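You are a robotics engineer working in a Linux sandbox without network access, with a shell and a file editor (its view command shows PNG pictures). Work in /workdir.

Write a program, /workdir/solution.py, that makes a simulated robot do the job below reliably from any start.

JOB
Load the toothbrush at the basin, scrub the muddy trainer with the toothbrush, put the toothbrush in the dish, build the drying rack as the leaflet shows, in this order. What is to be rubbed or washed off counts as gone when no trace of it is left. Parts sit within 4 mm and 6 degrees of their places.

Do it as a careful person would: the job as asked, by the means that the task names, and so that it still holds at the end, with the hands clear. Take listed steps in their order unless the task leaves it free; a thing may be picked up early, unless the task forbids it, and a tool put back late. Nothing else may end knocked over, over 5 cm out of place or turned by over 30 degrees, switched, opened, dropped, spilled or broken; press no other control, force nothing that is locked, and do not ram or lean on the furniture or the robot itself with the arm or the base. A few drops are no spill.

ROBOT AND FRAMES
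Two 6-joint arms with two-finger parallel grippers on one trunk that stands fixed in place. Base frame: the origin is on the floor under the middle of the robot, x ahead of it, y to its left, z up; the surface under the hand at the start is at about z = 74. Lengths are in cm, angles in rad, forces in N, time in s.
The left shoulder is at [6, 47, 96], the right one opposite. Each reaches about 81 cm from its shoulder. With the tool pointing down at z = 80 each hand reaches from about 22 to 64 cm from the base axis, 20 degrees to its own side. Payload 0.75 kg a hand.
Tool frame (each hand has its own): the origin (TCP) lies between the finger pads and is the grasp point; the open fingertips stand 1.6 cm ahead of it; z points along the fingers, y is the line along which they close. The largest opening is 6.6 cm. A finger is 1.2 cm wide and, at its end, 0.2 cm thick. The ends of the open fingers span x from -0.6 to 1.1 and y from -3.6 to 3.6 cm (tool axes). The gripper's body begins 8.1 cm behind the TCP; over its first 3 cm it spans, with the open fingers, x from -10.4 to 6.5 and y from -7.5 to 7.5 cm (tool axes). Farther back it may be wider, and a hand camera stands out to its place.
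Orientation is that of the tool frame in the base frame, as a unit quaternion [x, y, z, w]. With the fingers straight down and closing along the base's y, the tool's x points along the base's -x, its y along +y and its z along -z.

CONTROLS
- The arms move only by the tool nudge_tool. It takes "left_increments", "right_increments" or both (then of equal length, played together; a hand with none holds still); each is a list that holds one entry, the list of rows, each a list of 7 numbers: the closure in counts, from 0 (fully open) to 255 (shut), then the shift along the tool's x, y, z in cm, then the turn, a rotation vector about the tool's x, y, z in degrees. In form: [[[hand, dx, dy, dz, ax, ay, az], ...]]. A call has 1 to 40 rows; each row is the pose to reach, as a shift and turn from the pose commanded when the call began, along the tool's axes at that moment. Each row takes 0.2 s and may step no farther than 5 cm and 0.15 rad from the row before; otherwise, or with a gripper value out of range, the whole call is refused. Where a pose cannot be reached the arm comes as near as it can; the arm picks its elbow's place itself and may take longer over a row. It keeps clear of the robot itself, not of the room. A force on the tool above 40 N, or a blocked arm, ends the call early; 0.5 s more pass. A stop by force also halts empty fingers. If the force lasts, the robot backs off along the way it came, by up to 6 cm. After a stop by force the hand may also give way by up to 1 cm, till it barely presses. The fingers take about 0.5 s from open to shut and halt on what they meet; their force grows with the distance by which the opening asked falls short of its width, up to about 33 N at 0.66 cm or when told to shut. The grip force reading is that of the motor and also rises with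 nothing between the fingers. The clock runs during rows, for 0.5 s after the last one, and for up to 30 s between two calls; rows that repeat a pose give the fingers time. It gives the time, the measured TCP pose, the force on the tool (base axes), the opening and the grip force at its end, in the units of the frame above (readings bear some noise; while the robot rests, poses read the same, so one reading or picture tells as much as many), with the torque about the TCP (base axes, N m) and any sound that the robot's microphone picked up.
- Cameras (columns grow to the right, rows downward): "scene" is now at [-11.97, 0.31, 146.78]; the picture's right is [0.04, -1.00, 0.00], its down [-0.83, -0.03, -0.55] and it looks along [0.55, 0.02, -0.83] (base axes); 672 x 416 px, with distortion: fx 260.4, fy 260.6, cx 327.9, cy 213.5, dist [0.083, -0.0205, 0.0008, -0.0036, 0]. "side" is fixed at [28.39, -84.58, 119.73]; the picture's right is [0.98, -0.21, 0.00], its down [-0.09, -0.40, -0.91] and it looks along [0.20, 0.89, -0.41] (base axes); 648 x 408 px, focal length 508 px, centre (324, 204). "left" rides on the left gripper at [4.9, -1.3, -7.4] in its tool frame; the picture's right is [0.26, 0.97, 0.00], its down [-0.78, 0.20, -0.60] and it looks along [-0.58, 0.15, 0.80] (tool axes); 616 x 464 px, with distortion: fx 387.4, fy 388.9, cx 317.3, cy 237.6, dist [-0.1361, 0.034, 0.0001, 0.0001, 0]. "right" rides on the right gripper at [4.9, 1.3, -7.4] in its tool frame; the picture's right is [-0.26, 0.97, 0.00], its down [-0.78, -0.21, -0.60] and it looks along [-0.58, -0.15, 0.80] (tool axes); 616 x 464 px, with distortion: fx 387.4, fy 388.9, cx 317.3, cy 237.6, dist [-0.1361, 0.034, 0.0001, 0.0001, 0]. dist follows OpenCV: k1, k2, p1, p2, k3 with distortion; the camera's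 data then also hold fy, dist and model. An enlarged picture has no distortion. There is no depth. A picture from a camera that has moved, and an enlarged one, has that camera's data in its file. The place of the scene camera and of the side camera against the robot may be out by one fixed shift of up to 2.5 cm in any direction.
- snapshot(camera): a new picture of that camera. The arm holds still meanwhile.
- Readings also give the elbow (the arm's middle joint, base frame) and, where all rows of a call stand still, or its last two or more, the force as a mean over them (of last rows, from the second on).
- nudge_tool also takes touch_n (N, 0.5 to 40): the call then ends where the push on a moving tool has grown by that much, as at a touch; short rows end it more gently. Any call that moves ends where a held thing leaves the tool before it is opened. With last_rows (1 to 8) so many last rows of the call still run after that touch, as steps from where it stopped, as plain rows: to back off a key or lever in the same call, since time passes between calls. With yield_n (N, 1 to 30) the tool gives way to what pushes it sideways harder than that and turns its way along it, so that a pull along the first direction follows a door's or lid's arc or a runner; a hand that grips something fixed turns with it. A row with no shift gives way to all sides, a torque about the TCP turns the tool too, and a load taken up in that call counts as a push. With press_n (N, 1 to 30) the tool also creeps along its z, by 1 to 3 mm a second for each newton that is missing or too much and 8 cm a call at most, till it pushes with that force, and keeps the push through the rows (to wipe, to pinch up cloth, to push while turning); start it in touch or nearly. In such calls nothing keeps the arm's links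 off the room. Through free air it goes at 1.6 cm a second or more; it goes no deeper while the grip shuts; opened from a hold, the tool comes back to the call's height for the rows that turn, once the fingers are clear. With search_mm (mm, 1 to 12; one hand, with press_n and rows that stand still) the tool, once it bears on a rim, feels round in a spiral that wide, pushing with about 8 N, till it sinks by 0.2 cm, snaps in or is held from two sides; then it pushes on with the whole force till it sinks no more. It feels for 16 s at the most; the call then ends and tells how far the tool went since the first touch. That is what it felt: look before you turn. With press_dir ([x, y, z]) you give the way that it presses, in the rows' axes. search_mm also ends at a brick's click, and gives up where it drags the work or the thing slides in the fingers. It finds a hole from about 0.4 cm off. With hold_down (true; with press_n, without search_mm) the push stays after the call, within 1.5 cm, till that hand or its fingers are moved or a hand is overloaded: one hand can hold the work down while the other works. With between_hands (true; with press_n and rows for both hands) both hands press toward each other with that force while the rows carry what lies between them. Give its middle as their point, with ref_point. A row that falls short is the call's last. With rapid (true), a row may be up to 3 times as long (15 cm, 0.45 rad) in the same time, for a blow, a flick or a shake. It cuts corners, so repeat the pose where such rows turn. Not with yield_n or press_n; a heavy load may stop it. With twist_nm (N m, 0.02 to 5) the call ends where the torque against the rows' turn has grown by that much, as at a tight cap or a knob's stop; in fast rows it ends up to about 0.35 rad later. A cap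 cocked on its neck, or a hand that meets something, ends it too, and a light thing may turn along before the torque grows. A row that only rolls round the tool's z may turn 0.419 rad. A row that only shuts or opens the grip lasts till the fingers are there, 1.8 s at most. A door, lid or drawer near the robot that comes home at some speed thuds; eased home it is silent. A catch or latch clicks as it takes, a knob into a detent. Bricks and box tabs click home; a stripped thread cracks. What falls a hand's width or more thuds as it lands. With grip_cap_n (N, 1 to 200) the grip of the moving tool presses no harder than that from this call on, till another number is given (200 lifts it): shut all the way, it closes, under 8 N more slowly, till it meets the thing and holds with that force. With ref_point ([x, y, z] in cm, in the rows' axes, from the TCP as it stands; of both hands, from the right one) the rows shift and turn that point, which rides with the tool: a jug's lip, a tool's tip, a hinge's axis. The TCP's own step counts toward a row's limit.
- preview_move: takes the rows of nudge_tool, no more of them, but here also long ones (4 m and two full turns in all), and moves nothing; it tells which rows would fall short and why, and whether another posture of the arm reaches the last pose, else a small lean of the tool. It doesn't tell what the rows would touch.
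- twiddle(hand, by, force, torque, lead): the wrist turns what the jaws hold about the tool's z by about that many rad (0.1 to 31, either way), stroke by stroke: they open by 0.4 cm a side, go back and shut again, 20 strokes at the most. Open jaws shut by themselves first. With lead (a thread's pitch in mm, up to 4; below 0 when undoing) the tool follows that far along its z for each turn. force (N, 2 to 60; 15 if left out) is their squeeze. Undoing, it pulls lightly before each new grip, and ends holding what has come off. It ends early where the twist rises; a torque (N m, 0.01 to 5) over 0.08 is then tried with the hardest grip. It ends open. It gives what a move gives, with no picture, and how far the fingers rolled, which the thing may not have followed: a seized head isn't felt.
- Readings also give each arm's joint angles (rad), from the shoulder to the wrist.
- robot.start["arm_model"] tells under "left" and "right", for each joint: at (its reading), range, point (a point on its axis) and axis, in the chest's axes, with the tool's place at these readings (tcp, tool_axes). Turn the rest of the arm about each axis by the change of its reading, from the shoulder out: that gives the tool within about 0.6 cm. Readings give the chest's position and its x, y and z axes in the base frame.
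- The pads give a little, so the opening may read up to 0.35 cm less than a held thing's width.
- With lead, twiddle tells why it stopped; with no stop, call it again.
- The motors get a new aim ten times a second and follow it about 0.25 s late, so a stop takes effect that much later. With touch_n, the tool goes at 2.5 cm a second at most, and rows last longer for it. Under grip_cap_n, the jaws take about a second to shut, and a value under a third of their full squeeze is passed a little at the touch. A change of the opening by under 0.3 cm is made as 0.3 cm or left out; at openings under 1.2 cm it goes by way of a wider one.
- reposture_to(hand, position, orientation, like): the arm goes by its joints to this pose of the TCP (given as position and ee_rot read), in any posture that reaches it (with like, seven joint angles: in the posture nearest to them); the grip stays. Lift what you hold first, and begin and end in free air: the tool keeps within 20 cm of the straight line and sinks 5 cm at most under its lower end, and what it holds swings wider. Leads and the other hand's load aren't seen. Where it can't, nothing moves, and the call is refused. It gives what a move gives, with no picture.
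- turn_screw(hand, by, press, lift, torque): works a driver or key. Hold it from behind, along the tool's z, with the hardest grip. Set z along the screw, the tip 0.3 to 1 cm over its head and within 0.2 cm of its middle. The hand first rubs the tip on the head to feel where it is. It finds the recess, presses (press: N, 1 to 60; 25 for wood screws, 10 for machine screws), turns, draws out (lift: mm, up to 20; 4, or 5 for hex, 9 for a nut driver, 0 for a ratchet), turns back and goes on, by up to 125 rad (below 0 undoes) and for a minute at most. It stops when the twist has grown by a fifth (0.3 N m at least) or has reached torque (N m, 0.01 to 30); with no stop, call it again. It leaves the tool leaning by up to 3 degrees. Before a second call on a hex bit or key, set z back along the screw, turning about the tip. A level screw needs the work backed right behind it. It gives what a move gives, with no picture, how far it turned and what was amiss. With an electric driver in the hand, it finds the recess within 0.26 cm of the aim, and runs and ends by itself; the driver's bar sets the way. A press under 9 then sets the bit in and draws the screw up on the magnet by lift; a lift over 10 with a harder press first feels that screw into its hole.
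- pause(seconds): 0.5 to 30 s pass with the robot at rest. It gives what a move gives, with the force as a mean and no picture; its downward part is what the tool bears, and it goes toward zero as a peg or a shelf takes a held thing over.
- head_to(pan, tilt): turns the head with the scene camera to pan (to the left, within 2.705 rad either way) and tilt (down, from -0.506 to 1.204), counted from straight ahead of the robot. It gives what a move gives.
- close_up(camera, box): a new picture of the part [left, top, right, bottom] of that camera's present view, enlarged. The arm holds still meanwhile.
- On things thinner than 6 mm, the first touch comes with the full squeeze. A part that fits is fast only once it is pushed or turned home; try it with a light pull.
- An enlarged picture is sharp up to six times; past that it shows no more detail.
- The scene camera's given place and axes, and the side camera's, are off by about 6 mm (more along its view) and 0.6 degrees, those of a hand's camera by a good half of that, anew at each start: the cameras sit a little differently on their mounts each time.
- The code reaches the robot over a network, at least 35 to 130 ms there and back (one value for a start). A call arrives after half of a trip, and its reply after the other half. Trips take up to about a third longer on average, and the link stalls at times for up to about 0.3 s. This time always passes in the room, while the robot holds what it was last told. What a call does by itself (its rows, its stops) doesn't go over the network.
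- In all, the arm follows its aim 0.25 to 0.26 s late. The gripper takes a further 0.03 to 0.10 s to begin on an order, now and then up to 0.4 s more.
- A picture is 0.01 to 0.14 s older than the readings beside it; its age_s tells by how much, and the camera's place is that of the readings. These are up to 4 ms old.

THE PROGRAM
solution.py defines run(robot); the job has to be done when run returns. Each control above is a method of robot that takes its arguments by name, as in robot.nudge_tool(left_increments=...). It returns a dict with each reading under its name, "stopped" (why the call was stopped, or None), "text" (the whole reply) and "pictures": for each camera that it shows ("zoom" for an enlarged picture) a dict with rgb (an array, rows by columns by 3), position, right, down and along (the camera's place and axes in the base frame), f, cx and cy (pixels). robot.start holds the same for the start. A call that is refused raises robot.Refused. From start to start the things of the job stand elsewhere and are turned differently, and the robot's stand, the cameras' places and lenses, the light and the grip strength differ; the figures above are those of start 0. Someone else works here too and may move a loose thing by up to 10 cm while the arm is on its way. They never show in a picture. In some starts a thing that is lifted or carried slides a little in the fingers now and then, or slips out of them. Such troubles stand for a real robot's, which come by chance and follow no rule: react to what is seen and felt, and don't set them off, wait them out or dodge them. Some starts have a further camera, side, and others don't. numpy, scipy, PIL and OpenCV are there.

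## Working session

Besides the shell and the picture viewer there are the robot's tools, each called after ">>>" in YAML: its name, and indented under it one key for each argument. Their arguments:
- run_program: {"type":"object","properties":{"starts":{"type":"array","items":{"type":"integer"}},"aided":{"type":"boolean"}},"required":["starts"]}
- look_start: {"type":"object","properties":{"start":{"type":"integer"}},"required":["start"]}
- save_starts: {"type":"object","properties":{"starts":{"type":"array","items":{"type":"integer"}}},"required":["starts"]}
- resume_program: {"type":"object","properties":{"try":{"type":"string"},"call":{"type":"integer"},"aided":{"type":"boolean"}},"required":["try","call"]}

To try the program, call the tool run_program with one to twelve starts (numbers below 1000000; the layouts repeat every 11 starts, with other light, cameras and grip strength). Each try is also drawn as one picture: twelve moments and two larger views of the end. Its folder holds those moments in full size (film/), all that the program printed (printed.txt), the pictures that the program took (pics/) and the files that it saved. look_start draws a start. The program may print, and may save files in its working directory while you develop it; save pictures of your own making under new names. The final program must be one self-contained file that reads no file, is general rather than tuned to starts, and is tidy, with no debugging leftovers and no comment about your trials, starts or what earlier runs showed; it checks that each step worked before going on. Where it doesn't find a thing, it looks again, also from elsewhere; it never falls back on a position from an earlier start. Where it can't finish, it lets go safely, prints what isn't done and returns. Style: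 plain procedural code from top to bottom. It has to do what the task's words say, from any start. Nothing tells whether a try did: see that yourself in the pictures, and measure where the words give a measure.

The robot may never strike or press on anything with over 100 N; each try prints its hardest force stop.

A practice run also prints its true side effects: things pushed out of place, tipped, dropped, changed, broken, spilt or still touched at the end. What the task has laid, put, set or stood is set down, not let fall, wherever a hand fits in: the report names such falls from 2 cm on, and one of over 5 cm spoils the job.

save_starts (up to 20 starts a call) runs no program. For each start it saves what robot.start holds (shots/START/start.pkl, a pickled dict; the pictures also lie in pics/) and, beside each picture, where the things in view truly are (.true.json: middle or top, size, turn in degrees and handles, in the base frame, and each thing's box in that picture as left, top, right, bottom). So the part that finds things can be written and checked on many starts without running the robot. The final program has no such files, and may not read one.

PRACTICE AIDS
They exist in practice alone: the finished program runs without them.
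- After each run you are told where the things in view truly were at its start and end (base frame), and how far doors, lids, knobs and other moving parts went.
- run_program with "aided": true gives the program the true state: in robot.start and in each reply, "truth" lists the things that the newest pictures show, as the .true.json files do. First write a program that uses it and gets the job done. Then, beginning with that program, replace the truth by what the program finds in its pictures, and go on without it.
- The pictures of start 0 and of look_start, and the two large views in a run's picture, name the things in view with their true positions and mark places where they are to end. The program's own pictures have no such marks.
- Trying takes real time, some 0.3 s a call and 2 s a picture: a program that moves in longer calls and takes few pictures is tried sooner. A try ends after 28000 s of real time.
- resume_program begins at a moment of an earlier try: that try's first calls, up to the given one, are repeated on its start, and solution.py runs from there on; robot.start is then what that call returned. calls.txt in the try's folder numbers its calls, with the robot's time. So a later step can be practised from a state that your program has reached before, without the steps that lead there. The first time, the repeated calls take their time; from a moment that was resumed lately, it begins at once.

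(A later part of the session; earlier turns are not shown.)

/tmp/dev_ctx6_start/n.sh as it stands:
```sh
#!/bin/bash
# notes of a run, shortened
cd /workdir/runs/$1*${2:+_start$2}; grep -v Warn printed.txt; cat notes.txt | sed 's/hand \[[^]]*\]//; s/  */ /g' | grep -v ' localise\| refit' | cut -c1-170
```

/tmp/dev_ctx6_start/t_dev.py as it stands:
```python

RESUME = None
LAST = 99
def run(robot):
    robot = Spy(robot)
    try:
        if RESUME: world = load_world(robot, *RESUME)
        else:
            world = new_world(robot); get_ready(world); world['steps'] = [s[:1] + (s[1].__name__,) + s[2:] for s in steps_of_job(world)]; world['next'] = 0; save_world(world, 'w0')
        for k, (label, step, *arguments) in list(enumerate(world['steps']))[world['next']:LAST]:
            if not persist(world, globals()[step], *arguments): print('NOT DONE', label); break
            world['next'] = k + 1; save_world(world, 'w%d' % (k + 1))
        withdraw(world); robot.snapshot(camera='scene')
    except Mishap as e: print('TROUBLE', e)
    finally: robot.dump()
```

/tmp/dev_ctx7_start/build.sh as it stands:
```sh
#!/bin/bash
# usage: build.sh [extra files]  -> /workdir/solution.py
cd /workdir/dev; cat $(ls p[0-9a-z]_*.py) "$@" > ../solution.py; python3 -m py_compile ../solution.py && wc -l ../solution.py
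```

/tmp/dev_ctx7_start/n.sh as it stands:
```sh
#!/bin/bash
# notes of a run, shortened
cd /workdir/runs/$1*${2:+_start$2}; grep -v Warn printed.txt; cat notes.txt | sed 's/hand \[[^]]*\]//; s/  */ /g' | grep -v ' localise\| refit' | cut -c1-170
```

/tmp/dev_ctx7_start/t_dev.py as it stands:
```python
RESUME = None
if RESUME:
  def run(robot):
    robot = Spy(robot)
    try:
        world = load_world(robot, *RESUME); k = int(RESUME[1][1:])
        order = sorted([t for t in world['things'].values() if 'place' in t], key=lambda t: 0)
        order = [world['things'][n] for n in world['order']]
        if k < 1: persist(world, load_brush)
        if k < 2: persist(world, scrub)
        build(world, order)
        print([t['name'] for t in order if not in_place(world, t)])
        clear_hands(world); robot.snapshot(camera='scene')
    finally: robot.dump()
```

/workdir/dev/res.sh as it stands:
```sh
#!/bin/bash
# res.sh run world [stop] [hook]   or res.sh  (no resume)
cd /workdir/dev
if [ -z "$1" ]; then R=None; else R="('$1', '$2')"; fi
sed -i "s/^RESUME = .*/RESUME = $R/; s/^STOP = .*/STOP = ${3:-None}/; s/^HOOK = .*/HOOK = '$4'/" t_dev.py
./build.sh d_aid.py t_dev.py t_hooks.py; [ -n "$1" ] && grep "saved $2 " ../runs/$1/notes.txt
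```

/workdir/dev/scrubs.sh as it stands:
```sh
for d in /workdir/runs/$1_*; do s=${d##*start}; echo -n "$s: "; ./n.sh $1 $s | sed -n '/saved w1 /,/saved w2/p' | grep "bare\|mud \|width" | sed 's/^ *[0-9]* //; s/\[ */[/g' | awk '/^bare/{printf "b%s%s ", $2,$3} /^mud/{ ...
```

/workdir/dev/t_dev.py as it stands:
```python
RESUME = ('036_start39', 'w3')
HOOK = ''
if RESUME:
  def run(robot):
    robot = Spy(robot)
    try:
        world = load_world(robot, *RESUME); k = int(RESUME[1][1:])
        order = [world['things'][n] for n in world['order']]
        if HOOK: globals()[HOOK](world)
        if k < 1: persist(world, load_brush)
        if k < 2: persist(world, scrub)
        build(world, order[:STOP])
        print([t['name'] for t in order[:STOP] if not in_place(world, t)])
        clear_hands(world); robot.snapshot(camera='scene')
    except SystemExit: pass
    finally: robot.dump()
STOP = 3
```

```bash
cd /workdir/dev; ./res.sh
```

```text
2107 ../solution.py
```

>>> run_program:
  starts: [50,51,52,53,54,55,56,57,58,59,60,61]
  aided: true

```text
start 50: the program ran to its end; ended at 756 s after 530 calls; force stops 0; side effects: none; picture: runs/038_start50/film.png
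truly, at the start (base frame, cm): toothbrush middle [63.8, 50.6, 76.0], turned -22.0 degrees; basin middle [77.2, 32.5, 77.0], turned 102.0 degrees; muddy trainer middle [39.1, 29.3, 79.3], turned 1.0 degrees; dish top [35.5, 55.1, 74.4], turned -97.0 degrees; rack tray middle [39.4, 6.2, 75.4], turned -88.0 degrees; side frame middle [66.6, 12.4, 74.6], turned 90.0 degrees; cross rail middle [38.1, -13.6, 74.9], turned 0.0 degrees; side frame middle [66.5, -7.8, 74.6], turned 99.0 degrees; cross rail middle [38.4, -19.8, 74.9], turned -1.0 degrees; washed trainer middle [38.5, 40.8, 79.3], turned 0.0 degrees; left washed insole middle [44.4, -28.7, 75.8], turned -32.0 degrees; right washed insole middle [38.2, -38.7, 75.8], turned -32.0 degrees; insole ball middle [52.0, -33.6, 75.8], turned to -0.0 degrees (shut -50.0, open 65.0); dish middle [35.5, 55.1, 74.8], turned -97.0 degrees; insole rest middle [46.8, -37.1, 74.8], turned -122.0 degrees; insole toe middle [56.4, -36.7, 75.8], turned to 0.0 degrees (shut -50.0, open 65.0)
truly, at the end (base frame, cm): toothbrush middle [35.4, 55.2, 74.9], turned 174.0 degrees; basin middle [77.2, 32.5, 77.0], turned 102.0 degrees; muddy trainer middle [39.7, 0.7, 80.2], turned 2.0 degrees; dish top [35.5, 55.1, 74.4], turned -97.0 degrees; rack tray middle [39.5, 6.2, 75.4], turned -88.0 degrees; side frame middle [39.1, 19.4, 82.6], turned 92.0 degrees; cross rail middle [45.5, 6.6, 90.2], turned -88.0 degrees; side frame middle [39.9, -7.0, 82.6], turned -88.0 degrees; cross rail middle [33.5, 6.1, 90.2], turned 92.0 degrees; washed trainer middle [39.4, 11.9, 80.2], turned 2.0 degrees; left washed insole middle [34.4, 11.9, 91.0], turned 2.0 degrees; right washed insole middle [34.8, 0.3, 91.0], turned 2.0 degrees;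 dish middle [35.5, 55.1, 74.8], turned -97.0 degrees
truly, parts that move: insole ball turns from -50 (shut) to 65 (open) degrees: -0 at the start, -14.8 to 4.6 on the way, -14.6 at the end; insole toe turns from -50 (shut) to 65 (open) degrees: 0 at the start, -3.3 to 0.5 on the way, -3.2 at the end; insole ball turns from -50 (shut) to 65 (open) degrees: -0 at the start, -0 to 0.9 on the way, 0.9 at the end; insole ball turns from -50 (shut) to 65 (open) degrees: -0 at the start, -0 to -0 on the way, -0 at the end; insole toe turns from -50 (shut) to 65 (open) degrees: 0 at the start, 0 to 0 on the way, 0 at the end; insole toe turns from -50 (shut) to 65 (open) degrees: 0 at the start, 0 to 0 on the way, 0 at the end; insole ball turns from -50 (shut) to 65 (open) degrees: -14.6 at the start, -14.6 to -14.6 on the way, -14.6 at the end; insole ball turns from -50 (shut) to 65 (open) degrees: 1.5 at the start, 1.5 to 2.2 on the way, 2.2 at the end
All done.

start 51: the program ran to its end; ended at 768 s after 587 calls; force stops 0; side effects: none; picture: runs/038_start51/film.png
truly, at the start (base frame, cm): toothbrush middle [55.1, 45.2, 76.0], turned 5.0 degrees; basin middle [72.6, 29.4, 77.0], turned -94.0 degrees; muddy trainer middle [34.4, 22.2, 79.3], turned -2.0 degrees; dish top [31.3, 47.2, 74.4], turned -93.0 degrees; rack tray middle [34.7, 0.0, 75.4], turned -91.0 degrees; side frame middle [60.6, 8.0, 74.6], turned 101.0 degrees; cross rail middle [36.2, -18.5, 74.9], turned 0.0 degrees; side frame middle [61.5, -16.5, 74.6], turned 86.0 degrees; cross rail middle [35.4, -23.5, 74.9], turned 0.0 degrees; washed trainer middle [40.3, 35.0, 79.3], turned -5.0 degrees; left washed insole middle [29.8, -31.4, 75.8], turned -11.0 degrees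; right washed insole middle [27.6, -43.0, 75.8], turned -11.0 degrees; insole ball middle [38.7, -33.3, 75.8], turned to -0.0 degrees (shut -50.0, open 65.0); insole toe middle [43.8, -34.6, 75.8], turned to 0.0 degrees (shut -50.0, open 65.0); insole rest middle [35.1, -38.5, 74.8], turned -101.0 degrees; dish middle [31.3, 47.2, 74.8], turned -93.0 degrees
truly, at the end (base frame, cm): toothbrush middle [31.4, 47.2, 74.9], turned -2.0 degrees; basin middle [72.6, 29.4, 77.0], turned -94.0 degrees; muddy trainer middle [34.6, -5.8, 80.2], turned -1.0 degrees; dish top [31.3, 47.2, 74.4], turned -93.0 degrees; rack tray middle [34.8, -0.2, 75.4], turned -91.0 degrees; side frame middle [35.2, 13.0, 82.6], turned 89.0 degrees; cross rail middle [40.8, -0.3, 90.2], turned -91.0 degrees; side frame middle [34.6, -13.4, 82.6], turned -91.0 degrees; cross rail middle [28.9, -0.1, 90.2], turned 89.0 degrees; washed trainer middle [34.9, 5.3, 80.2], turned -2.0 degrees; left washed insole middle [30.1, 5.7, 91.0], turned -1.0 degrees; right washed insole middle [30.1, -5.9, 91.0], turned -1.0 degrees; dish middle [31.3, 47.2, 74.8], turned -93.0 degrees; insole rest middle [35.0, -38.5, 74.8], turned -101.0 degrees
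truly, parts that move: insole ball turns from -50 (shut) to 65 (open) degrees: -0 at the start, -14.8 to 2.5 on the way, -14.6 at the end; insole toe turns from -50 (shut) to 65 (open) degrees: 0 at the start, -3.5 to 0.4 on the way, -3.2 at the end; insole ball turns from -50 (shut) to 65 (open) degrees: -0 at the start, -0 to -0 on the way, -0 at the end; insole ball turns from -50 (shut) to 65 (open) degrees: -0 at the start, -0.2 to -0 on the way, -0.2 at the end; insole toe turns from -50 (shut) to 65 (open) degrees: 0 at the start, 0 to 0 on the way, 0 at the end; insole toe turns from -50 (shut) to 65 (open) degrees: 0 at the start, 0 to 0 on the way, 0 at the end; insole ball turns from -50 (shut) to 65 (open) degrees: -14.7 at the start, -14.7 to -14.7 on the way, -14.7 at the end; insole ball turns from -50 (shut) to 65 (open) degrees: -14.8 at the start, -14.8 to -14.8 on the way, -14.8 at the end
All done.

start 52: the program ran to its end; ended at 745 s after 554 calls; force stops 0; side effects: none; picture: runs/038_start52/film.png
truly, at the start (base frame, cm): toothbrush middle [62.8, 51.1, 76.0], turned 27.0 degrees; basin middle [76.1, 32.0, 77.0], turned -11.0 degrees; muddy trainer middle [42.5, 28.6, 79.3], turned -3.0 degrees; dish top [35.5, 56.1, 74.4], turned -91.0 degrees; rack tray middle [41.6, 4.0, 75.4], turned -92.0 degrees; side frame middle [67.0, 10.7, 74.6], turned 90.0 degrees; cross rail middle [41.0, -14.0, 74.9], turned 0.0 degrees; side frame middle [66.3, -11.5, 74.6], turned 89.0 degrees; cross rail middle [41.0, -19.0, 74.9], turned 0.0 degrees; washed trainer middle [40.0, 40.5, 79.3], turned 0.0 degrees; left washed insole middle [28.4, -26.7, 75.8], turned -7.0 degrees; right washed insole middle [27.0, -38.4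, 75.8], turned -7.0 degrees; insole ball middle [37.4, -28.0, 75.8], turned to -0.0 degrees (shut -50.0, open 65.0); dish middle [35.5, 56.1, 74.8], turned -91.0 degrees; insole toe middle [42.6, -28.9, 75.8], turned to 0.0 degrees (shut -50.0, open 65.0); insole rest middle [34.1, -33.4, 74.8], turned -97.0 degrees
truly, at the end (base frame, cm): toothbrush middle [35.4, 56.1, 74.9], turned 179.0 degrees; basin middle [76.1, 32.0, 77.0], turned -11.0 degrees; muddy trainer middle [41.5, -1.6, 80.2], turned -1.0 degrees; dish top [35.5, 56.1, 74.4], turned -91.0 degrees; rack tray middle [41.6, 4.0, 75.4], turned -92.0 degrees; side frame middle [42.1, 17.2, 82.6], turned 88.0 degrees; cross rail middle [47.6, 3.9, 90.2], turned 88.0 degrees; side frame middle [41.2, -9.2, 82.6], turned -92.0 degrees; cross rail middle [35.6, 4.4, 90.2], turned 88.0 degrees; washed trainer middle [41.9, 9.6, 80.2], turned -2.0 degrees; left washed insole middle [37.0, 10.0, 91.0], turned -2.0 degrees; right washed insole middle [36.6, -1.6, 91.0], turned -2.0 degrees; dish middle [35.5, 56.1, 74.8], turned -91.0 degrees; insole rest middle [34.1, -33.4, 74.8], turned -97.0 degrees
truly, parts that move: insole ball turns from -50 (shut) to 65 (open) degrees: -0 at the start, -14.7 to 1.2 on the way, -14.6 at the end; insole toe turns from -50 (shut) to 65 (open) degrees: 0 at the start, -3.4 to 0 on the way, -3.2 at the end; insole ball turns from -50 (shut) to 65 (open) degrees: -0 at the start, -0 to 1.2 on the way, 1.2 at the end; insole ball turns from -50 (shut) to 65 (open) degrees: -0 at the start, -0 to -0 on the way, -0 at the end; insole toe turns from -50 (shut) to 65 (open) degrees: 0 at the start, 0 to 0 on the way, 0 at the end; insole toe turns from -50 (shut) to 65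 (open) degrees: 0 at the start, 0 to 0 on the way, 0 at the end; insole ball turns from -50 (shut) to 65 (open) degrees: -14.7 at the start, -14.7 to -14.7 on the way, -14.7 at the end; insole ball turns from -50 (shut) to 65 (open) degrees: 1.2 at the start, 1.2 to 1.9 on the way, 1.9 at the end
Trying again: the rail1 isn't seen where it should be
All done.

start 53: the program ran to its end; ended at 650 s after 497 calls; force stops 0; side effects: none; picture: runs/038_start53/film.png
truly, at the start (base frame, cm): toothbrush middle [55.3, 46.2, 76.0], turned -17.0 degrees; basin middle [62.8, 29.5, 77.0], turned 56.0 degrees; muddy trainer middle [37.2, 22.4, 79.3], turned -3.0 degrees; dish top [30.5, 51.0, 74.4], turned -111.0 degrees; rack tray middle [37.0, -0.4, 75.4], turned -92.0 degrees; side frame middle [64.6, 6.1, 74.6], turned 93.0 degrees; cross rail middle [35.4, -19.7, 74.9], turned -1.0 degrees; side frame middle [62.2, -16.2, 74.6], turned 89.0 degrees; cross rail middle [34.7, -24.6, 74.9], turned 0.0 degrees; washed trainer middle [32.8, 34.3, 79.3], turned 1.0 degrees; left washed insole middle [30.4, -35.0, 75.8], turned -2.0 degrees; right washed insole middle [29.9, -46.8, 75.8], turned -2.0 degrees; insole ball middle [39.5, -35.5, 75.8], turned to -0.0 degrees (shut -50.0, open 65.0); insole toe middle [44.7, -36.0, 75.8], turned to 0.0 degrees (shut -50.0, open 65.0); brush rest middle [53.5, 46.8, 75.1], turned -107.0 degrees; dish middle [30.5, 51.0, 74.8], turned -111.0 degrees
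truly, at the end (base frame, cm): toothbrush middle [30.2, 51.0, 74.9], turned -21.0 degrees; basin middle [62.8, 29.5, 77.0], turned 56.0 degrees; muddy trainer middle [36.8, -6.1, 80.2], turned -2.0 degrees; dish top [30.5, 51.0, 74.4], turned -111.0 degrees; rack tray middle [37.0, -0.4, 75.4], turned -92.0 degrees; side frame middle [37.5, 12.8, 82.6], turned 88.0 degrees; cross rail middle [43.0, -0.5, 90.2], turned -92.0 degrees; side frame middle [36.5, -13.6, 82.6], turned -92.0 degrees; cross rail middle [31.0, -0.1, 90.2], turned 88.0 degrees; washed trainer middle [37.2, 5.3, 80.2], turned -2.0 degrees; left washed insole middle [32.4, 5.6, 91.0], turned -2.0 degrees; right washed insole middle [32.1, -6.0, 91.0], turned -3.0 degrees; dish middle [30.5, 51.0, 74.8], turned -111.0 degrees; insole rest middle [36.6, -41.2, 74.8], turned -92.0 degrees
truly, parts that move: insole ball turns from -50 (shut) to 65 (open) degrees: -0 at the start, -15 to 0.8 on the way, -14.7 at the end; insole toe turns from -50 (shut) to 65 (open) degrees: 0 at the start, -3.4 to 0.6 on the way, -3.3 at the end; insole ball turns from -50 (shut) to 65 (open) degrees: -0 at the start, -0 to -0 on the way, -0 at the end; insole ball turns from -50 (shut) to 65 (open) degrees: -0 at the start, -0 to -0 on the way, -0 at the end; insole toe turns from -50 (shut) to 65 (open) degrees: 0 at the start, 0 to 0 on the way, 0 at the end; insole toe turns from -50 (shut) to 65 (open) degrees: 0 at the start, 0 to 0 on the way, 0 at the end; insole ball turns from -50 (shut) to 65 (open) degrees: -0.2 at the start, -0.2 to -0.2 on the way, -0.2 at the end; insole ball turns from -50 (shut) to 65 (open) degrees: -14.8 at the start, -14.8 to -14.8 on the way, -14.8 at the end
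All done.

start 54: the program ran to its end; ended at 840 s after 610 calls; force stops 0; side effects: none; picture: runs/038_start54/film.png
truly, at the start (base frame, cm): toothbrush middle [62.4, 43.5, 76.0], turned -9.0 degrees; basin middle [65.1, 30.2, 77.0], turned 80.0 degrees; muddy trainer middle [36.7, 23.4, 79.3], turned -4.0 degrees; dish top [30.5, 50.5, 74.4], turned -76.0 degrees; rack tray middle [36.2, -0.7, 75.4], turned -87.0 degrees; side frame middle [65.3, 8.5, 74.6], turned 90.0 degrees; cross rail middle [36.0, -19.0, 74.9], turned 0.0 degrees; side frame middle [61.7, -14.4, 74.6], turned 91.0 degrees; cross rail middle [37.8, -26.8, 74.9], turned 0.0 degrees; washed trainer middle [36.8, 35.8, 79.3], turned -1.0 degrees; left washed insole middle [44.5, -34.0, 75.8], turned -6.0 degrees; right washed insole middle [43.3, -45.8, 75.8], turned -6.0 degrees; insole ball middle [53.5, -35.1, 75.8], turned to -0.0 degrees (shut -50.0, open 65.0); insole toe middle [58.7, -35.9, 75.8], turned to 0.0 degrees (shut -50.0, open 65.0); insole rest middle [50.4, -40.5, 74.8], turned -96.0 degrees
truly, at the end (base frame, cm): toothbrush middle [30.6, 50.6, 74.9], turned -160.0 degrees; basin middle [65.1, 30.2, 77.0], turned 80.0 degrees; muddy trainer middle [36.5, -6.1, 80.2], turned 4.0 degrees; dish top [30.5, 50.6, 74.4], turned -76.0 degrees; rack tray middle [36.2, -0.6, 75.4], turned -87.0 degrees; side frame middle [35.6, 12.5, 82.6], turned 93.0 degrees; cross rail middle [42.2, -0.3, 90.2], turned 93.0 degrees; side frame middle [37.0, -13.8, 82.6], turned -87.0 degrees; cross rail middle [30.3, -1.0, 90.2], turned 93.0 degrees; washed trainer middle [36.0, 4.9, 80.2], turned 3.0 degrees; left washed insole middle [31.1, 4.7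, 91.0], turned 4.0 degrees; right washed insole middle [31.8, -6.7, 91.0], turned 4.0 degrees; dish middle [30.5, 50.6, 74.8], turned -76.0 degrees
truly, parts that move: insole ball turns from -50 (shut) to 65 (open) degrees: -0 at the start, -14.9 to 11.7 on the way, -14.8 at the end; insole toe turns from -50 (shut) to 65 (open) degrees: 0 at the start, -3.7 to 0.3 on the way, -3.3 at the end; insole ball turns from -50 (shut) to 65 (open) degrees: -0 at the start, -0.4 to -0 on the way, -0.4 at the end; insole ball turns from -50 (shut) to 65 (open) degrees: -0 at the start, -0 to -0 on the way, -0 at the end; insole toe turns from -50 (shut) to 65 (open) degrees: 0 at the start, 0 to 0 on the way, 0 at the end; insole toe turns from -50 (shut) to 65 (open) degrees: 0 at the start, 0 to 0 on the way, 0 at the end; insole ball turns from -50 (shut) to 65 (open) degrees: -14.8 at the start, -14.8 to -14.8 on the way, -14.8 at the end; insole ball turns from -50 (shut) to 65 (open) degrees: -15 at the start, -15 to -15 on the way, -15 at the end
All done.

start 55: the program ran to its end; ended at 777 s after 569 calls; force stops 0; side effects: none; picture: runs/038_start55/film.png
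truly, at the start (base frame, cm): toothbrush middle [51.9, 53.9, 76.0], turned 5.0 degrees; basin middle [67.3, 40.6, 77.0], turned -162.0 degrees; muddy trainer middle [35.5, 33.7, 79.3], turned 3.0 degrees; dish top [34.3, 61.7, 74.4], turned -88.0 degrees; rack tray middle [33.9, 10.9, 75.4], turned -89.0 degrees; side frame middle [63.0, 18.8, 74.6], turned 88.0 degrees; cross rail middle [37.3, -8.7, 74.9], turned -2.0 degrees; side frame middle [61.8, -2.9, 74.6], turned 92.0 degrees; cross rail middle [38.0, -15.4, 74.9], turned 0.0 degrees; washed trainer middle [35.0, 45.5, 79.3], turned 0.0 degrees; left washed insole middle [35.8, -23.7, 75.8], turned 1.0 degrees; right washed insole middle [36.0, -35.5, 75.8], turned 1.0 degrees; insole ball middle [44.9, -23.7, 75.8], turned to -0.0 degrees (shut -50.0, open 65.0); insole toe middle [50.2, -24.0, 75.8], turned to 0.0 degrees (shut -50.0, open 65.0); insole rest middle [42.4, -29.5, 74.8], turned -89.0 degrees; brush rest middle [50.0, 53.7, 75.1], turned -85.0 degrees
truly, at the end (base frame, cm): toothbrush middle [34.4, 61.7, 74.9], turned 2.0 degrees; basin middle [67.3, 40.6, 77.0], turned -162.0 degrees; muddy trainer middle [34.0, 5.3, 80.2], turned 2.0 degrees; dish top [34.3, 61.7, 74.4], turned -88.0 degrees; rack tray middle [33.9, 10.8, 75.4], turned -89.0 degrees; side frame middle [33.5, 24.0, 82.6], turned 91.0 degrees; cross rail middle [39.9, 11.2, 90.2], turned -88.0 degrees; side frame middle [34.2, -2.4, 82.6], turned -88.0 degrees; cross rail middle [27.8, 10.8, 90.2], turned 92.0 degrees; washed trainer middle [33.7, 16.4, 80.2], turned 2.0 degrees; left washed insole middle [28.9, 16.5, 91.0], turned 1.0 degrees; right washed insole middle [29.2, 4.9, 91.0], turned 2.0 degrees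; dish middle [34.3, 61.7, 74.8], turned -88.0 degrees; brush rest middle [49.9, 53.7, 75.1], turned -85.0 degrees
truly, parts that move: insole ball turns from -50 (shut) to 65 (open) degrees: -0 at the start, -14.9 to 5.4 on the way, -14.6 at the end; insole toe turns from -50 (shut) to 65 (open) degrees: 0 at the start, -3.6 to 0.3 on the way, -3.2 at the end; insole ball turns from -50 (shut) to 65 (open) degrees: -0 at the start, -0 to -0 on the way, -0 at the end; insole ball turns from -50 (shut) to 65 (open) degrees: -0 at the start, -0 to -0 on the way, -0 at the end; insole toe turns from -50 (shut) to 65 (open) degrees: 0 at the start, 0 to 0 on the way, 0 at the end; insole toe turns from -50 (shut) to 65 (open) degrees: 0 at the start, 0 to 0 on the way, 0 at the end; insole ball turns from -50 (shut) to 65 (open) degrees: 3 at the start, 3 to 3 on the way, 3 at the end; insole ball turns from -50 (shut) to 65 (open) degrees: -14.7 at the start, -14.7 to -14.7 on the way, -14.7 at the end
All done.

start 56: the program ran to its end; ended at 638 s after 486 calls; force stops 0; side effects: none; picture: runs/038_start56/film.png
truly, at the start (base frame, cm): toothbrush middle [58.1, 48.1, 76.0], turned -14.0 degrees; basin middle [71.8, 30.3, 77.0], turned -158.0 degrees; muddy trainer middle [45.7, 23.5, 79.3], turned 5.0 degrees; dish top [34.8, 50.7, 74.4], turned -90.0 degrees; rack tray middle [40.0, -0.5, 75.4], turned -90.0 degrees; side frame middle [64.9, 6.9, 74.6], turned 89.0 degrees; cross rail middle [38.8, -19.5, 74.9], turned -1.0 degrees; side frame middle [66.1, -18.7, 74.6], turned 87.0 degrees; cross rail middle [41.2, -25.3, 74.9], turned 1.0 degrees; washed trainer middle [40.0, 35.5, 79.3], turned 0.0 degrees; left washed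 insole middle [44.9, -35.8, 75.8], turned 3.0 degrees; right washed insole middle [45.5, -47.6, 75.8], turned 3.0 degrees; brush rest middle [56.2, 48.6, 75.1], turned -104.0 degrees; dish middle [34.8, 50.7, 74.8], turned -90.0 degrees
truly, at the end (base frame, cm): toothbrush middle [34.7, 50.9, 74.9], turned -179.0 degrees; basin middle [71.8, 30.3, 77.0], turned -158.0 degrees; muddy trainer middle [40.1, -6.1, 80.2], turned 1.0 degrees; dish top [34.8, 50.7, 74.4], turned -90.0 degrees; rack tray middle [40.0, -0.5, 75.4], turned -90.0 degrees; side frame middle [39.9, 12.7, 82.6], turned 90.0 degrees; cross rail middle [46.1, -0.3, 90.2], turned -90.0 degrees; side frame middle [40.1, -13.7, 82.6], turned -89.0 degrees; cross rail middle [34.1, -0.6, 90.2], turned 91.0 degrees; washed trainer middle [40.0, 5.3, 80.2], turned 1.0 degrees; left washed insole middle [35.1, 5.3, 91.0], turned 1.0 degrees; right washed insole middle [35.3, -6.3, 91.0], turned 1.0 degrees; dish middle [34.8, 50.7, 74.8], turned -90.0 degrees
truly, parts that move: insole ball turns from -50 (shut) to 65 (open) degrees: -0 at the start, -14.9 to 2.8 on the way, -14.4 at the end; insole ball turns from -50 (shut) to 65 (open) degrees: -0 at the start, -0 to -0 on the way, -0 at the end; insole toe turns from -50 (shut) to 65 (open) degrees: 0 at the start, -3.7 to 0 on the way, -3.2 at the end; insole ball turns from -50 (shut) to 65 (open) degrees: -0 at the start, -0 to -0 on the way, -0 at the end; insole toe turns from -50 (shut) to 65 (open) degrees: 0 at the start, 0 to 0 on the way, 0 at the end; insole toe turns from -50 (shut) to 65 (open) degrees: 0 at the start, 0 to 0 on the way, 0 at the end; insole ball turns from -50 (shut) to 65 (open) degrees: 1.6 at the start, 1.6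 to 1.6 on the way, 1.6 at the end; insole ball turns from -50 (shut) to 65 (open) degrees: -14.6 at the start, -14.6 to -14.6 on the way, -14.6 at the end
All done.

start 57: the program ran to its end; ended at 784 s after 590 calls; force stops 0; side effects: none; picture: runs/038_start57/film.png
truly, at the start (base frame, cm): toothbrush middle [66.1, 49.8, 76.0], turned 18.0 degrees; basin middle [65.3, 29.2, 77.0], turned 82.0 degrees; muddy trainer middle [38.1, 26.1, 79.3], turned -1.0 degrees; dish top [36.4, 51.3, 74.4], turned -89.0 degrees; rack tray middle [42.3, 4.1, 75.4], turned -90.0 degrees; side frame middle [67.7, 9.7, 74.6], turned 97.0 degrees; cross rail middle [40.7, -14.8, 74.9], turned -3.0 degrees; side frame middle [66.3, -11.9, 74.6], turned 89.0 degrees; cross rail middle [40.3, -20.7, 74.9], turned 1.0 degrees; washed trainer middle [38.0, 39.0, 79.3], turned 4.0 degrees; left washed insole middle [37.9, -34.0, 75.8], turned 22.0 degrees; right washed insole middle [42.5, -44.9, 75.8], turned 22.0 degrees; dish middle [36.4, 51.3, 74.8], turned -89.0 degrees; brush rest middle [64.3, 49.2, 75.1], turned -72.0 degrees; insole ball middle [46.4, -30.7, 75.8], turned to -0.0 degrees (shut -50.0, open 65.0)
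truly, at the end (base frame, cm): toothbrush middle [36.5, 51.4, 74.9], turned -179.0 degrees; basin middle [65.9, 28.7, 77.0], turned 83.0 degrees; muddy trainer middle [42.4, -1.4, 80.2], turned 0.0 degrees; dish top [36.4, 51.3, 74.4], turned -89.0 degrees; rack tray middle [42.3, 4.1, 75.4], turned -90.0 degrees; side frame middle [42.2, 17.3, 82.6], turned 90.0 degrees; cross rail middle [48.3, 4.3, 90.2], turned -90.0 degrees; side frame middle [42.4, -9.1, 82.6], turned -90.0 degrees; cross rail middle [36.3, 4.0, 90.2], turned 90.0 degrees; washed trainer middle [42.3, 9.8, 80.2], turned 0.0 degrees; left washed insole middle [37.6, 9.9, 91.0], turned 0.0 degrees; right washed insole middle [37.6, -1.7, 91.0], turned 1.0 degrees; dish middle [36.4, 51.3, 74.8], turned -89.0 degrees
truly, parts that move: insole ball turns from -50 (shut) to 65 (open) degrees: -0 at the start, -15 to 2.3 on the way, -13.3 at the end; insole ball turns from -50 (shut) to 65 (open) degrees: -0 at the start, -0 to 0.3 on the way, 0.3 at the end; insole toe turns from -50 (shut) to 65 (open) degrees: 0 at the start, -3.6 to 0 on the way, -3.3 at the end; insole ball turns from -50 (shut) to 65 (open) degrees: -0 at the start, -0 to -0 on the way, -0 at the end; insole toe turns from -50 (shut) to 65 (open) degrees: 0 at the start, 0 to 0 on the way, 0 at the end; insole toe turns from -50 (shut) to 65 (open) degrees: 0 at the start, 0 to 0 on the way, 0 at the end; insole ball turns from -50 (shut) to 65 (open) degrees: -14.6 at the start, -14.6 to -14.6 on the way, -14.6 at the end; insole ball turns from -50 (shut) to 65 (open) degrees: -14.6 at the start, -14.6 to -14.6 on the way, -14.6 at the end
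All done.

start 58: the program ran to its end; ended at 857 s after 619 calls; force stops 0; side effects: none; picture: runs/038_start58/film.png
truly, at the start (base frame, cm): toothbrush middle [59.8, 50.1, 76.0], turned 4.0 degrees; basin middle [75.0, 34.0, 77.0], turned -52.0 degrees; muddy trainer middle [47.5, 27.0, 79.3], turned 6.0 degrees; dish top [35.9, 53.8, 74.4], turned -79.0 degrees; rack tray middle [43.0, 4.3, 75.4], turned -90.0 degrees; side frame middle [67.1, 10.4, 74.6], turned 88.0 degrees; cross rail middle [38.2, -14.2, 74.9], turned 3.0 degrees; side frame middle [67.0, -9.3, 74.6], turned 90.0 degrees; cross rail middle [42.1, -20.6, 74.9], turned 2.0 degrees; washed trainer middle [40.4, 40.5, 79.3], turned -1.0 degrees; left washed insole middle [33.1, -32.1, 75.8], turned 14.0 degrees; right washed insole middle [35.9, -43.6, 75.8], turned 14.0 degrees; insole ball middle [41.9, -30.1, 75.8], turned to -0.0 degrees (shut -50.0, open 65.0); insole toe middle [47.1, -29.2, 75.8], turned to 0.0 degrees (shut -50.0, open 65.0); insole rest middle [40.8, -36.3, 74.8], turned -76.0 degrees; dish middle [35.9, 53.8, 74.8], turned -79.0 degrees
truly, at the end (base frame, cm): toothbrush middle [36.2, 53.9, 74.9], turned 5.0 degrees; basin middle [75.0, 34.0, 77.0], turned -52.0 degrees; muddy trainer middle [42.8, -1.3, 80.2], turned 0.0 degrees; dish top [35.9, 53.8, 74.4], turned -79.0 degrees; rack tray middle [43.0, 4.3, 75.4], turned -90.0 degrees; side frame middle [43.0, 17.5, 82.6], turned 90.0 degrees; cross rail middle [49.0, 4.3, 90.2], turned 90.0 degrees; side frame middle [43.0, -8.9, 82.6], turned -90.0 degrees; cross rail middle [37.0, 4.3, 90.2], turned 90.0 degrees; washed trainer middle [43.0, 10.0, 80.2], turned 0.0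 degrees; left washed insole middle [38.0, 10.1, 91.0], turned 0.0 degrees; right washed insole middle [38.3, -1.5, 91.0], turned 0.0 degrees; dish middle [35.9, 53.8, 74.8], turned -79.0 degrees; insole rest middle [40.8, -36.3, 74.8], turned -76.0 degrees
truly, parts that move: insole ball turns from -50 (shut) to 65 (open) degrees: -0 at the start, -14.8 to 10.7 on the way, -14.6 at the end; insole toe turns from -50 (shut) to 65 (open) degrees: 0 at the start, -3.6 to 0 on the way, -3.2 at the end; insole ball turns from -50 (shut) to 65 (open) degrees: -0 at the start, -0 to 1 on the way, 1 at the end; insole ball turns from -50 (shut) to 65 (open) degrees: -0 at the start, -0 to -0 on the way, -0 at the end; insole toe turns from -50 (shut) to 65 (open) degrees: 0 at the start, 0 to 0 on the way, 0 at the end; insole toe turns from -50 (shut) to 65 (open) degrees: 0 at the start, 0 to 0 on the way, 0 at the end; insole ball turns from -50 (shut) to 65 (open) degrees: -14.7 at the start, -14.7 to -14.7 on the way, -14.7 at the end; insole ball turns from -50 (shut) to 65 (open) degrees: -14.7 at the start, -14.7 to -14.7 on the way, -14.7 at the end
Trying again: the right trainer has slipped out of the fingers
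Trying again: the frame2 has slipped out of the fingers
All done.

start 59: the program ran to its end; ended at 869 s after 659 calls; force stops 0; side effects: none; picture: runs/038_start59/film.png
truly, at the start (base frame, cm): toothbrush middle [59.7, 52.5, 76.0], turned -1.0 degrees; basin middle [70.9, 37.2, 77.0], turned 155.0 degrees; muddy trainer middle [32.8, 31.4, 79.3], turned 11.0 degrees; dish top [30.3, 61.6, 74.4], turned -97.0 degrees; rack tray middle [35.5, 5.3, 75.4], turned -89.0 degrees; side frame middle [62.0, 15.5, 74.6], turned 102.0 degrees; cross rail middle [42.3, -45.4, 74.9], turned 172.0 degrees; side frame middle [63.5, -7.1, 74.6], turned 85.0 degrees; cross rail middle [36.3, -14.0, 74.9], turned 0.0 degrees; washed trainer middle [33.9, 45.5, 79.3], turned -1.0 degrees; left washed insole middle [31.4, -21.7, 75.8], turned -1.0 degrees; right washed insole middle [31.2, -33.5, 75.8], turned -1.0 degrees; insole ball middle [40.4, -22.0, 75.8], turned to -0.0 degrees (shut -50.0, open 65.0); insole toe middle [45.7, -22.4, 75.8], turned to 0.0 degrees (shut -50.0, open 65.0); insole rest middle [37.8, -27.7, 74.8], turned -91.0 degrees; insole ball middle [40.3, -33.5, 75.8], turned to -0.0 degrees (shut -50.0, open 65.0)
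truly, at the end (base frame, cm): toothbrush middle [30.3, 61.7, 74.9], turned 173.0 degrees; basin middle [70.9, 37.2, 77.0], turned 155.0 degrees; muddy trainer middle [35.7, -0.2, 80.2], turned 2.0 degrees; dish top [30.3, 61.6, 74.4], turned -97.0 degrees; rack tray middle [35.6, 5.4, 75.4], turned -89.0 degrees; side frame middle [35.3, 18.7, 82.6], turned 91.0 degrees; cross rail middle [29.5, 5.5, 90.2], turned 91.0 degrees; side frame middle [35.8, -7.7, 82.6], turned -89.0 degrees; cross rail middle [41.6, 5.7, 90.2], turned -89.0 degrees; washed trainer middle [35.5, 11.2, 80.2], turned 2.0 degrees; left washed insole middle [30.7, 11.2, 91.0], turned 1.0 degrees; right washed insole middle [31.0, -0.4, 91.0], turned 1.0 degrees; dish middle [30.3, 61.6, 74.8], turned -97.0 degrees
truly, parts that move: insole ball turns from -50 (shut) to 65 (open) degrees: -0 at the start, -0 to 0.3 on the way, 0.3 at the end; insole toe turns from -50 (shut) to 65 (open) degrees: 0 at the start, -3.6 to 0 on the way, -3.3 at the end; insole ball turns from -50 (shut) to 65 (open) degrees: -0 at the start, -0 to -0 on the way, -0 at the end; insole ball turns from -50 (shut) to 65 (open) degrees: -0 at the start, -14.9 to 7.2 on the way, -14.7 at the end; insole toe turns from -50 (shut) to 65 (open) degrees: 0 at the start, 0 to 0 on the way, 0 at the end; insole toe turns from -50 (shut) to 65 (open) degrees: 0 at the start, 0 to 0 on the way, 0 at the end; insole ball turns from -50 (shut) to 65 (open) degrees: -14.6 at the start, -14.6 to -14.6 on the way, -14.6 at the end; insole ball turns from -50 (shut) to 65 (open) degrees: 1.3 at the start, 1.3 to 1.3 on the way, 1.3 at the end
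Trying again: the right trainer has slipped out of the fingers
Trying again: the frame1 has slipped out of the fingers
Trying again: the frame1 has slipped out of the fingers
All done.

start 60: the program ran to its end; ended at 809 s after 584 calls; force stops 0; side effects: none; picture: runs/038_start60/film.png
truly, at the start (base frame, cm): toothbrush middle [52.9, 36.1, 76.0], turned -17.0 degrees; basin middle [72.7, 20.8, 77.0], turned -34.0 degrees; muddy trainer middle [32.5, 14.2, 79.3], turned 0.0 degrees; dish top [31.5, 37.5, 74.4], turned -90.0 degrees; rack tray middle [35.2, -10.9, 75.4], turned -87.0 degrees; side frame middle [61.4, -0.7, 74.6], turned 99.0 degrees; cross rail middle [35.4, -29.5, 74.9], turned 0.0 degrees; side frame middle [62.8, -21.1, 74.6], turned 86.0 degrees; cross rail middle [40.2, -35.6, 74.9], turned 5.0 degrees; washed trainer middle [36.4, 25.6, 79.3], turned 1.0 degrees; left washed insole middle [42.0, -45.7, 75.8], turned 8.0 degrees; right washed insole middle [43.6, -57.4, 75.8], turned 8.0 degrees; dish middle [31.5, 37.5, 74.8], turned -90.0 degrees; brush rest middle [51.0, 36.7, 75.1], turned -107.0 degrees; insole ball middle [50.9, -44.6, 75.8], turned to -0.0 degrees (shut -50.0, open 65.0)
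truly, at the end (base frame, cm): toothbrush middle [31.5, 37.5, 74.9], turned 0.0 degrees; basin middle [72.7, 20.8, 77.0], turned -34.0 degrees; muddy trainer middle [35.5, -16.5, 80.2], turned 2.0 degrees; dish top [31.5, 37.5, 74.4], turned -90.0 degrees; rack tray middle [35.2, -10.8, 75.4], turned -87.0 degrees; side frame middle [34.6, 2.4, 82.6], turned -87.0 degrees; cross rail middle [41.3, -10.3, 90.2], turned -87.0 degrees; side frame middle [35.8, -24.0, 82.6], turned -87.0 degrees; cross rail middle [29.2, -11.0, 90.2], turned 93.0 degrees; washed trainer middle [34.8, -5.1, 80.2], turned 4.0 degrees; left washed insole middle [30.2, -5.1, 91.0], turned 3.0 degrees; right washed insole middle [30.6, -16.8, 91.0], turned 3.0 degrees; dish middle [31.5, 37.5, 74.8], turned -90.0 degrees; insole rest middle [49.2, -50.6, 74.8], turned -82.0 degrees
truly, parts that move: insole ball turns from -50 (shut) to 65 (open) degrees: -0 at the start, -14.9 to 1.1 on the way, -14.6 at the end; insole ball turns from -50 (shut) to 65 (open) degrees: -0 at the start, -0 to -0 on the way, -0 at the end; insole ball turns from -50 (shut) to 65 (open) degrees: -0 at the start, -0 to 1.1 on the way, 1.1 at the end; insole toe turns from -50 (shut) to 65 (open) degrees: 0 at the start, -3.6 to 0 on the way, -3.2 at the end; insole toe turns from -50 (shut) to 65 (open) degrees: 0 at the start, 0 to 0 on the way, 0 at the end; insole toe turns from -50 (shut) to 65 (open) degrees: 0 at the start, 0 to 0 on the way, 0 at the end; insole ball turns from -50 (shut) to 65 (open) degrees: -14.6 at the start, -14.6 to -14.6 on the way, -14.6 at the end; insole ball turns from -50 (shut) to 65 (open) degrees: -14.8 at the start, -14.8 to -14.8 on the way, -14.8 at the end
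Trying again: the frame2 isn't seen where it should be
Trying again: the frame2 has slipped out of the fingers
All done.

start 61: the program ran to its end; ended at 715 s after 533 calls; force stops 0; side effects: none; picture: runs/038_start61/film.png
truly, at the start (base frame, cm): toothbrush middle [63.8, 50.6, 76.0], turned -22.0 degrees; basin middle [77.2, 32.5, 77.0], turned 102.0 degrees; muddy trainer middle [39.1, 29.3, 79.3], turned 1.0 degrees; dish top [35.5, 55.1, 74.4], turned -97.0 degrees; rack tray middle [39.4, 6.2, 75.4], turned -88.0 degrees; side frame middle [66.6, 12.4, 74.6], turned 90.0 degrees; cross rail middle [38.1, -13.6, 74.9], turned 0.0 degrees; side frame middle [66.5, -7.8, 74.6], turned 99.0 degrees; cross rail middle [38.4, -19.8, 74.9], turned -1.0 degrees; washed trainer middle [38.5, 40.8, 79.3], turned 0.0 degrees; left washed insole middle [44.4, -28.7, 75.8], turned -32.0 degrees; right washed insole middle [38.2, -38.7, 75.8], turned -32.0 degrees; dish middle [35.5, 55.1, 74.8], turned -97.0 degrees; brush rest middle [62.0, 51.4, 75.1], turned -112.0 degrees; insole ball middle [52.0, -33.6, 75.8], turned to -0.0 degrees (shut -50.0, open 65.0); insole rest middle [46.8, -37.1, 74.8], turned -122.0 degrees
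truly, at the end (base frame, cm): toothbrush middle [35.5, 55.0, 74.9], turned 173.0 degrees; basin middle [77.2, 32.5, 77.0], turned 102.0 degrees; muddy trainer middle [39.6, 0.8, 80.2], turned 2.0 degrees; dish top [35.5, 55.1, 74.4], turned -97.0 degrees; rack tray middle [39.4, 6.2, 75.4], turned -88.0 degrees; side frame middle [39.1, 19.4, 82.6], turned 92.0 degrees; cross rail middle [45.5, 6.5, 90.2], turned -88.0 degrees; side frame middle [39.8, -7.0, 82.6], turned -88.0 degrees; cross rail middle [33.4, 6.2, 90.2], turned 92.0 degrees; washed trainer middle [39.4, 12.0, 80.2], turned 2.0 degrees; left washed insole middle [34.5, 11.9, 91.0], turned 2.0 degrees; right washed insole middle [34.7, 0.3, 91.0], turned 2.0 degrees; dish middle [35.5, 55.1, 74.8], turned -97.0 degrees
truly, parts that move: insole ball turns from -50 (shut) to 65 (open) degrees: -0 at the start, -14.8 to 6.3 on the way, -14.6 at the end; insole toe turns from -50 (shut) to 65 (open) degrees: 0 at the start, -3.5 to 0 on the way, -3.2 at the end; insole ball turns from -50 (shut) to 65 (open) degrees: -0 at the start, -0 to -0 on the way, -0 at the end; insole ball turns from -50 (shut) to 65 (open) degrees: -0 at the start, -0 to -0 on the way, -0 at the end; insole toe turns from -50 (shut) to 65 (open) degrees: 0 at the start, 0 to 0 on the way, 0 at the end; insole toe turns from -50 (shut) to 65 (open) degrees: 0 at the start, 0 to 0 on the way, 0 at the end; insole ball turns from -50 (shut) to 65 (open) degrees: 1.3 at the start, 1.3 to 1.3 on the way, 1.3 at the end; insole ball turns from -50 (shut) to 65 (open) degrees: -0 at the start, -0 to -0 on the way, -0 at the end
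All done.
```

```bash
cd /workdir/dev; python3 score.py 038; bash scrubs.sh 038; grep -h -c UNEXPECTED ../runs/038*/notes.txt | tr '\n' ' '; grep "hardest" ../runs/038*/printed.txt
```

```text
038_start50 worst 0.22 n=9 mt(+0.0 +0.1 +0) wt(+0.1 +0.1 +0) sf(-0.0 +0.0 +0) sf(+0.0 -0.0 +0) cr(+0.0 +0.2 +0) cr(-0.0 +0.1 +0) li(-0.1 +0.0 +0) ri(-0.1 +0.1 +0) brush 0.1 z74.9
038_start51 worst 0.23 n=9 mt(-0.1 -0.0 +0) wt(-0.0 -0.1 -1) sf(+0.1 +0.0 +0) sf(+0.1 -0.0 +0) cr(+0.0 +0.0 +0) cr(+0.1 -0.0 +0) li(-0.0 -0.0 +0) ri(+0.2 +0.0 +0) brush 0.1 z74.9
038_start52 worst 0.20 n=9 mt(+0.1 -0.0 +1) wt(+0.1 +0.0 +0) sf(+0.0 +0.0 +0) sf(+0.0 -0.0 +0) cr(-0.0 +0.1 +0) cr(-0.0 +0.2 +0) li(-0.0 +0.0 +0) ri(-0.0 +0.1 +0) brush 0.1 z74.9
038_start53 worst 0.13 n=9 mt(+0.0 -0.1 +0) wt(-0.0 +0.1 +0) sf(-0.0 +0.0 +0) sf(+0.0 -0.0 +0) cr(-0.0 +0.1 +0) cr(-0.0 +0.1 +0) li(-0.0 +0.0 +0) ri(+0.1 +0.0 -1) brush 0.3 z74.9
038_start54 worst 0.26 n=9 mt(+0.0 +0.1 +1) wt(+0.1 -0.1 +0) sf(+0.1 -0.1 +0) sf(+0.1 -0.0 +0) cr(+0.0 -0.0 +0) cr(+0.1 -0.1 +0) li(-0.0 -0.3 +1) ri(+0.1 -0.0 +1) brush 0.1 z74.9
038_start55 worst 0.24 n=9 mt(-0.0 +0.1 +0) wt(-0.1 +0.0 +0) sf(-0.1 +0.0 -1) sf(-0.0 -0.0 +0) cr(+0.0 +0.2 +0) cr(-0.1 +0.2 +0) li(-0.0 +0.0 -1) ri(-0.1 +0.0 +0) brush 0.1 z74.9
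038_start56 worst 0.21 n=9 mt(+0.1 -0.0 +1) wt(+0.0 +0.2 +1) sf(-0.0 +0.0 +0) sf(+0.0 -0.0 +1) cr(+0.1 +0.2 +0) cr(+0.1 -0.1 +1) li(-0.1 +0.0 +1) ri(+0.1 +0.1 +1) brush 0.2 z74.9
038_start57 worst 0.15 n=9 mt(+0.1 +0.1 +0) wt(+0.0 +0.1 +0) sf(+0.0 +0.0 +0) sf(+0.0 -0.0 +0) cr(+0.0 +0.2 +0) cr(-0.0 -0.1 +0) li(+0.1 +0.0 +0) ri(+0.1 +0.1 +1) brush 0.1 z74.9
038_start58 worst 0.20 n=9 mt(-0.2 +0.0 +0) wt(+0.0 +0.1 +0) sf(+0.0 +0.0 +0) sf(+0.0 +0.0 +0) cr(+0.0 +0.0 +0) cr(+0.0 +0.0 +0) li(-0.2 -0.0 +0) ri(+0.1 +0.0 +0) brush 0.3 z74.9
038_start59 worst 0.24 n=9 mt(-0.0 -0.0 +1) wt(+0.0 +0.2 +1) sf(-0.0 +0.1 +0) sf(-0.0 +0.1 +0) cr(-0.1 +0.2 +0) cr(+0.0 +0.2 +0) li(+0.0 +0.1 +0) ri(+0.1 +0.1 +0) brush 0.1 z74.9
038_start60 worst 0.25 n=9 mt(+0.0 -0.1 -1) wt(-0.1 +0.1 +1) sf(-0.0 +0.0 +0) sf(-0.0 -0.0 +0) cr(+0.1 +0.2 +0) cr(-0.0 +0.1 +0) li(+0.1 +0.1 +0) ri(-0.1 +0.0 +0) brush 0.0 z74.9
038_start61 worst 0.25 n=9 mt(+0.1 +0.2 +0) wt(+0.2 +0.2 +0) sf(+0.0 +0.0 +0) sf(+0.0 -0.0 +0) cr(+0.1 +0.1 +0) cr(+0.0 +0.2 +0) li(+0.1 +0.0 +0) ri(-0.1 +0.0 +0) brush 0.1 z74.9
50: m849 | m864 b0.94[-0.14 m768 b0.81[0.5 m260 b0.73[0.64 m0 b0.65[0.73 m0 b0.58[0.54 m0 
51: m829 | m828 b0.74[0.61 m710 b0.63[1.98 m284 b0.50[3.7 m200 b0.41[5.74 m0 b0.29[6.81 | m0 b0.73[0.68 m0 b0.64[1.98 m0 
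52: m868 | m849 b0.75[-0.28 m771 b0.59[0.21 m199 b0.47[0.54 m0 b0.40[1.52 m0 b0.29[1.74 | m0 b0.72[-0.17 m0 
53: m832 | m832 b0.86[-0.25 m723 b0.71[0.84 m231 b0.64[1.62 m0 b0.54[2.53 m0 b0.45[2.68 m0 
54: m848 | m841 b0.77[0.29 m710 b0.63[1.56 m264 b0.50[2. m0 b0.39[3.16 m0 b0.29[3.36 | m0 b0.76[-0.4 m0 
55: m848 | m847 b0.75[0.25 m796 b0.53[1.82 m280 b0.41[3.09 m173 b0.29[4.85 | m170 b0.94[-0.2 m0 b0.55[6.05 m0 b0.37[5.43 m0 
56: m823 | m820 b0.74[0.25 m684 b0.72[-0.03 m149 b0.63[0.98 m0 b0.58[1.73 m0 b0.53[1.87 m0 
57: m850 | m862 b0.85[3.25 m707 b0.66[2.83 m0 b0.54[2.98 m0 b0.41[3.49 m0 
58: m843 | m842 b0.67[-0.12 m741 b0.59[-0.03 m86 b0.53[-0.24 m0 b0.45[-0.67 m0 b0.42[-0.47 m0 
59: m834 | m841 b0.62[3.99 m774 b0.42[6.99 m680 b0.26[6.69 | m688 b0.61[0.1 m282 b0.37[2.99 m0 b0.15[7.26 | m0 b0.70[0.3 m0 b0.44[4.71 m0 
60: m827 | m809 b0.60[3.19 m709 b0.48[4.31 m221 b0.34[6.18 | m219 b0.71[0.03 m0 b0.45[5.52 m0 b0.16[8.9 | m0 b0.67[-0.2 m0 
61: m856 | m872 b0.79[0.33 m781 b0.63[0.82 m272 b0.55[0.93 m0 b0.45[2.43 m0 b0.36[3.01 m0 
0 0 0 0 0 0 0 0 0 0 0 0 
```

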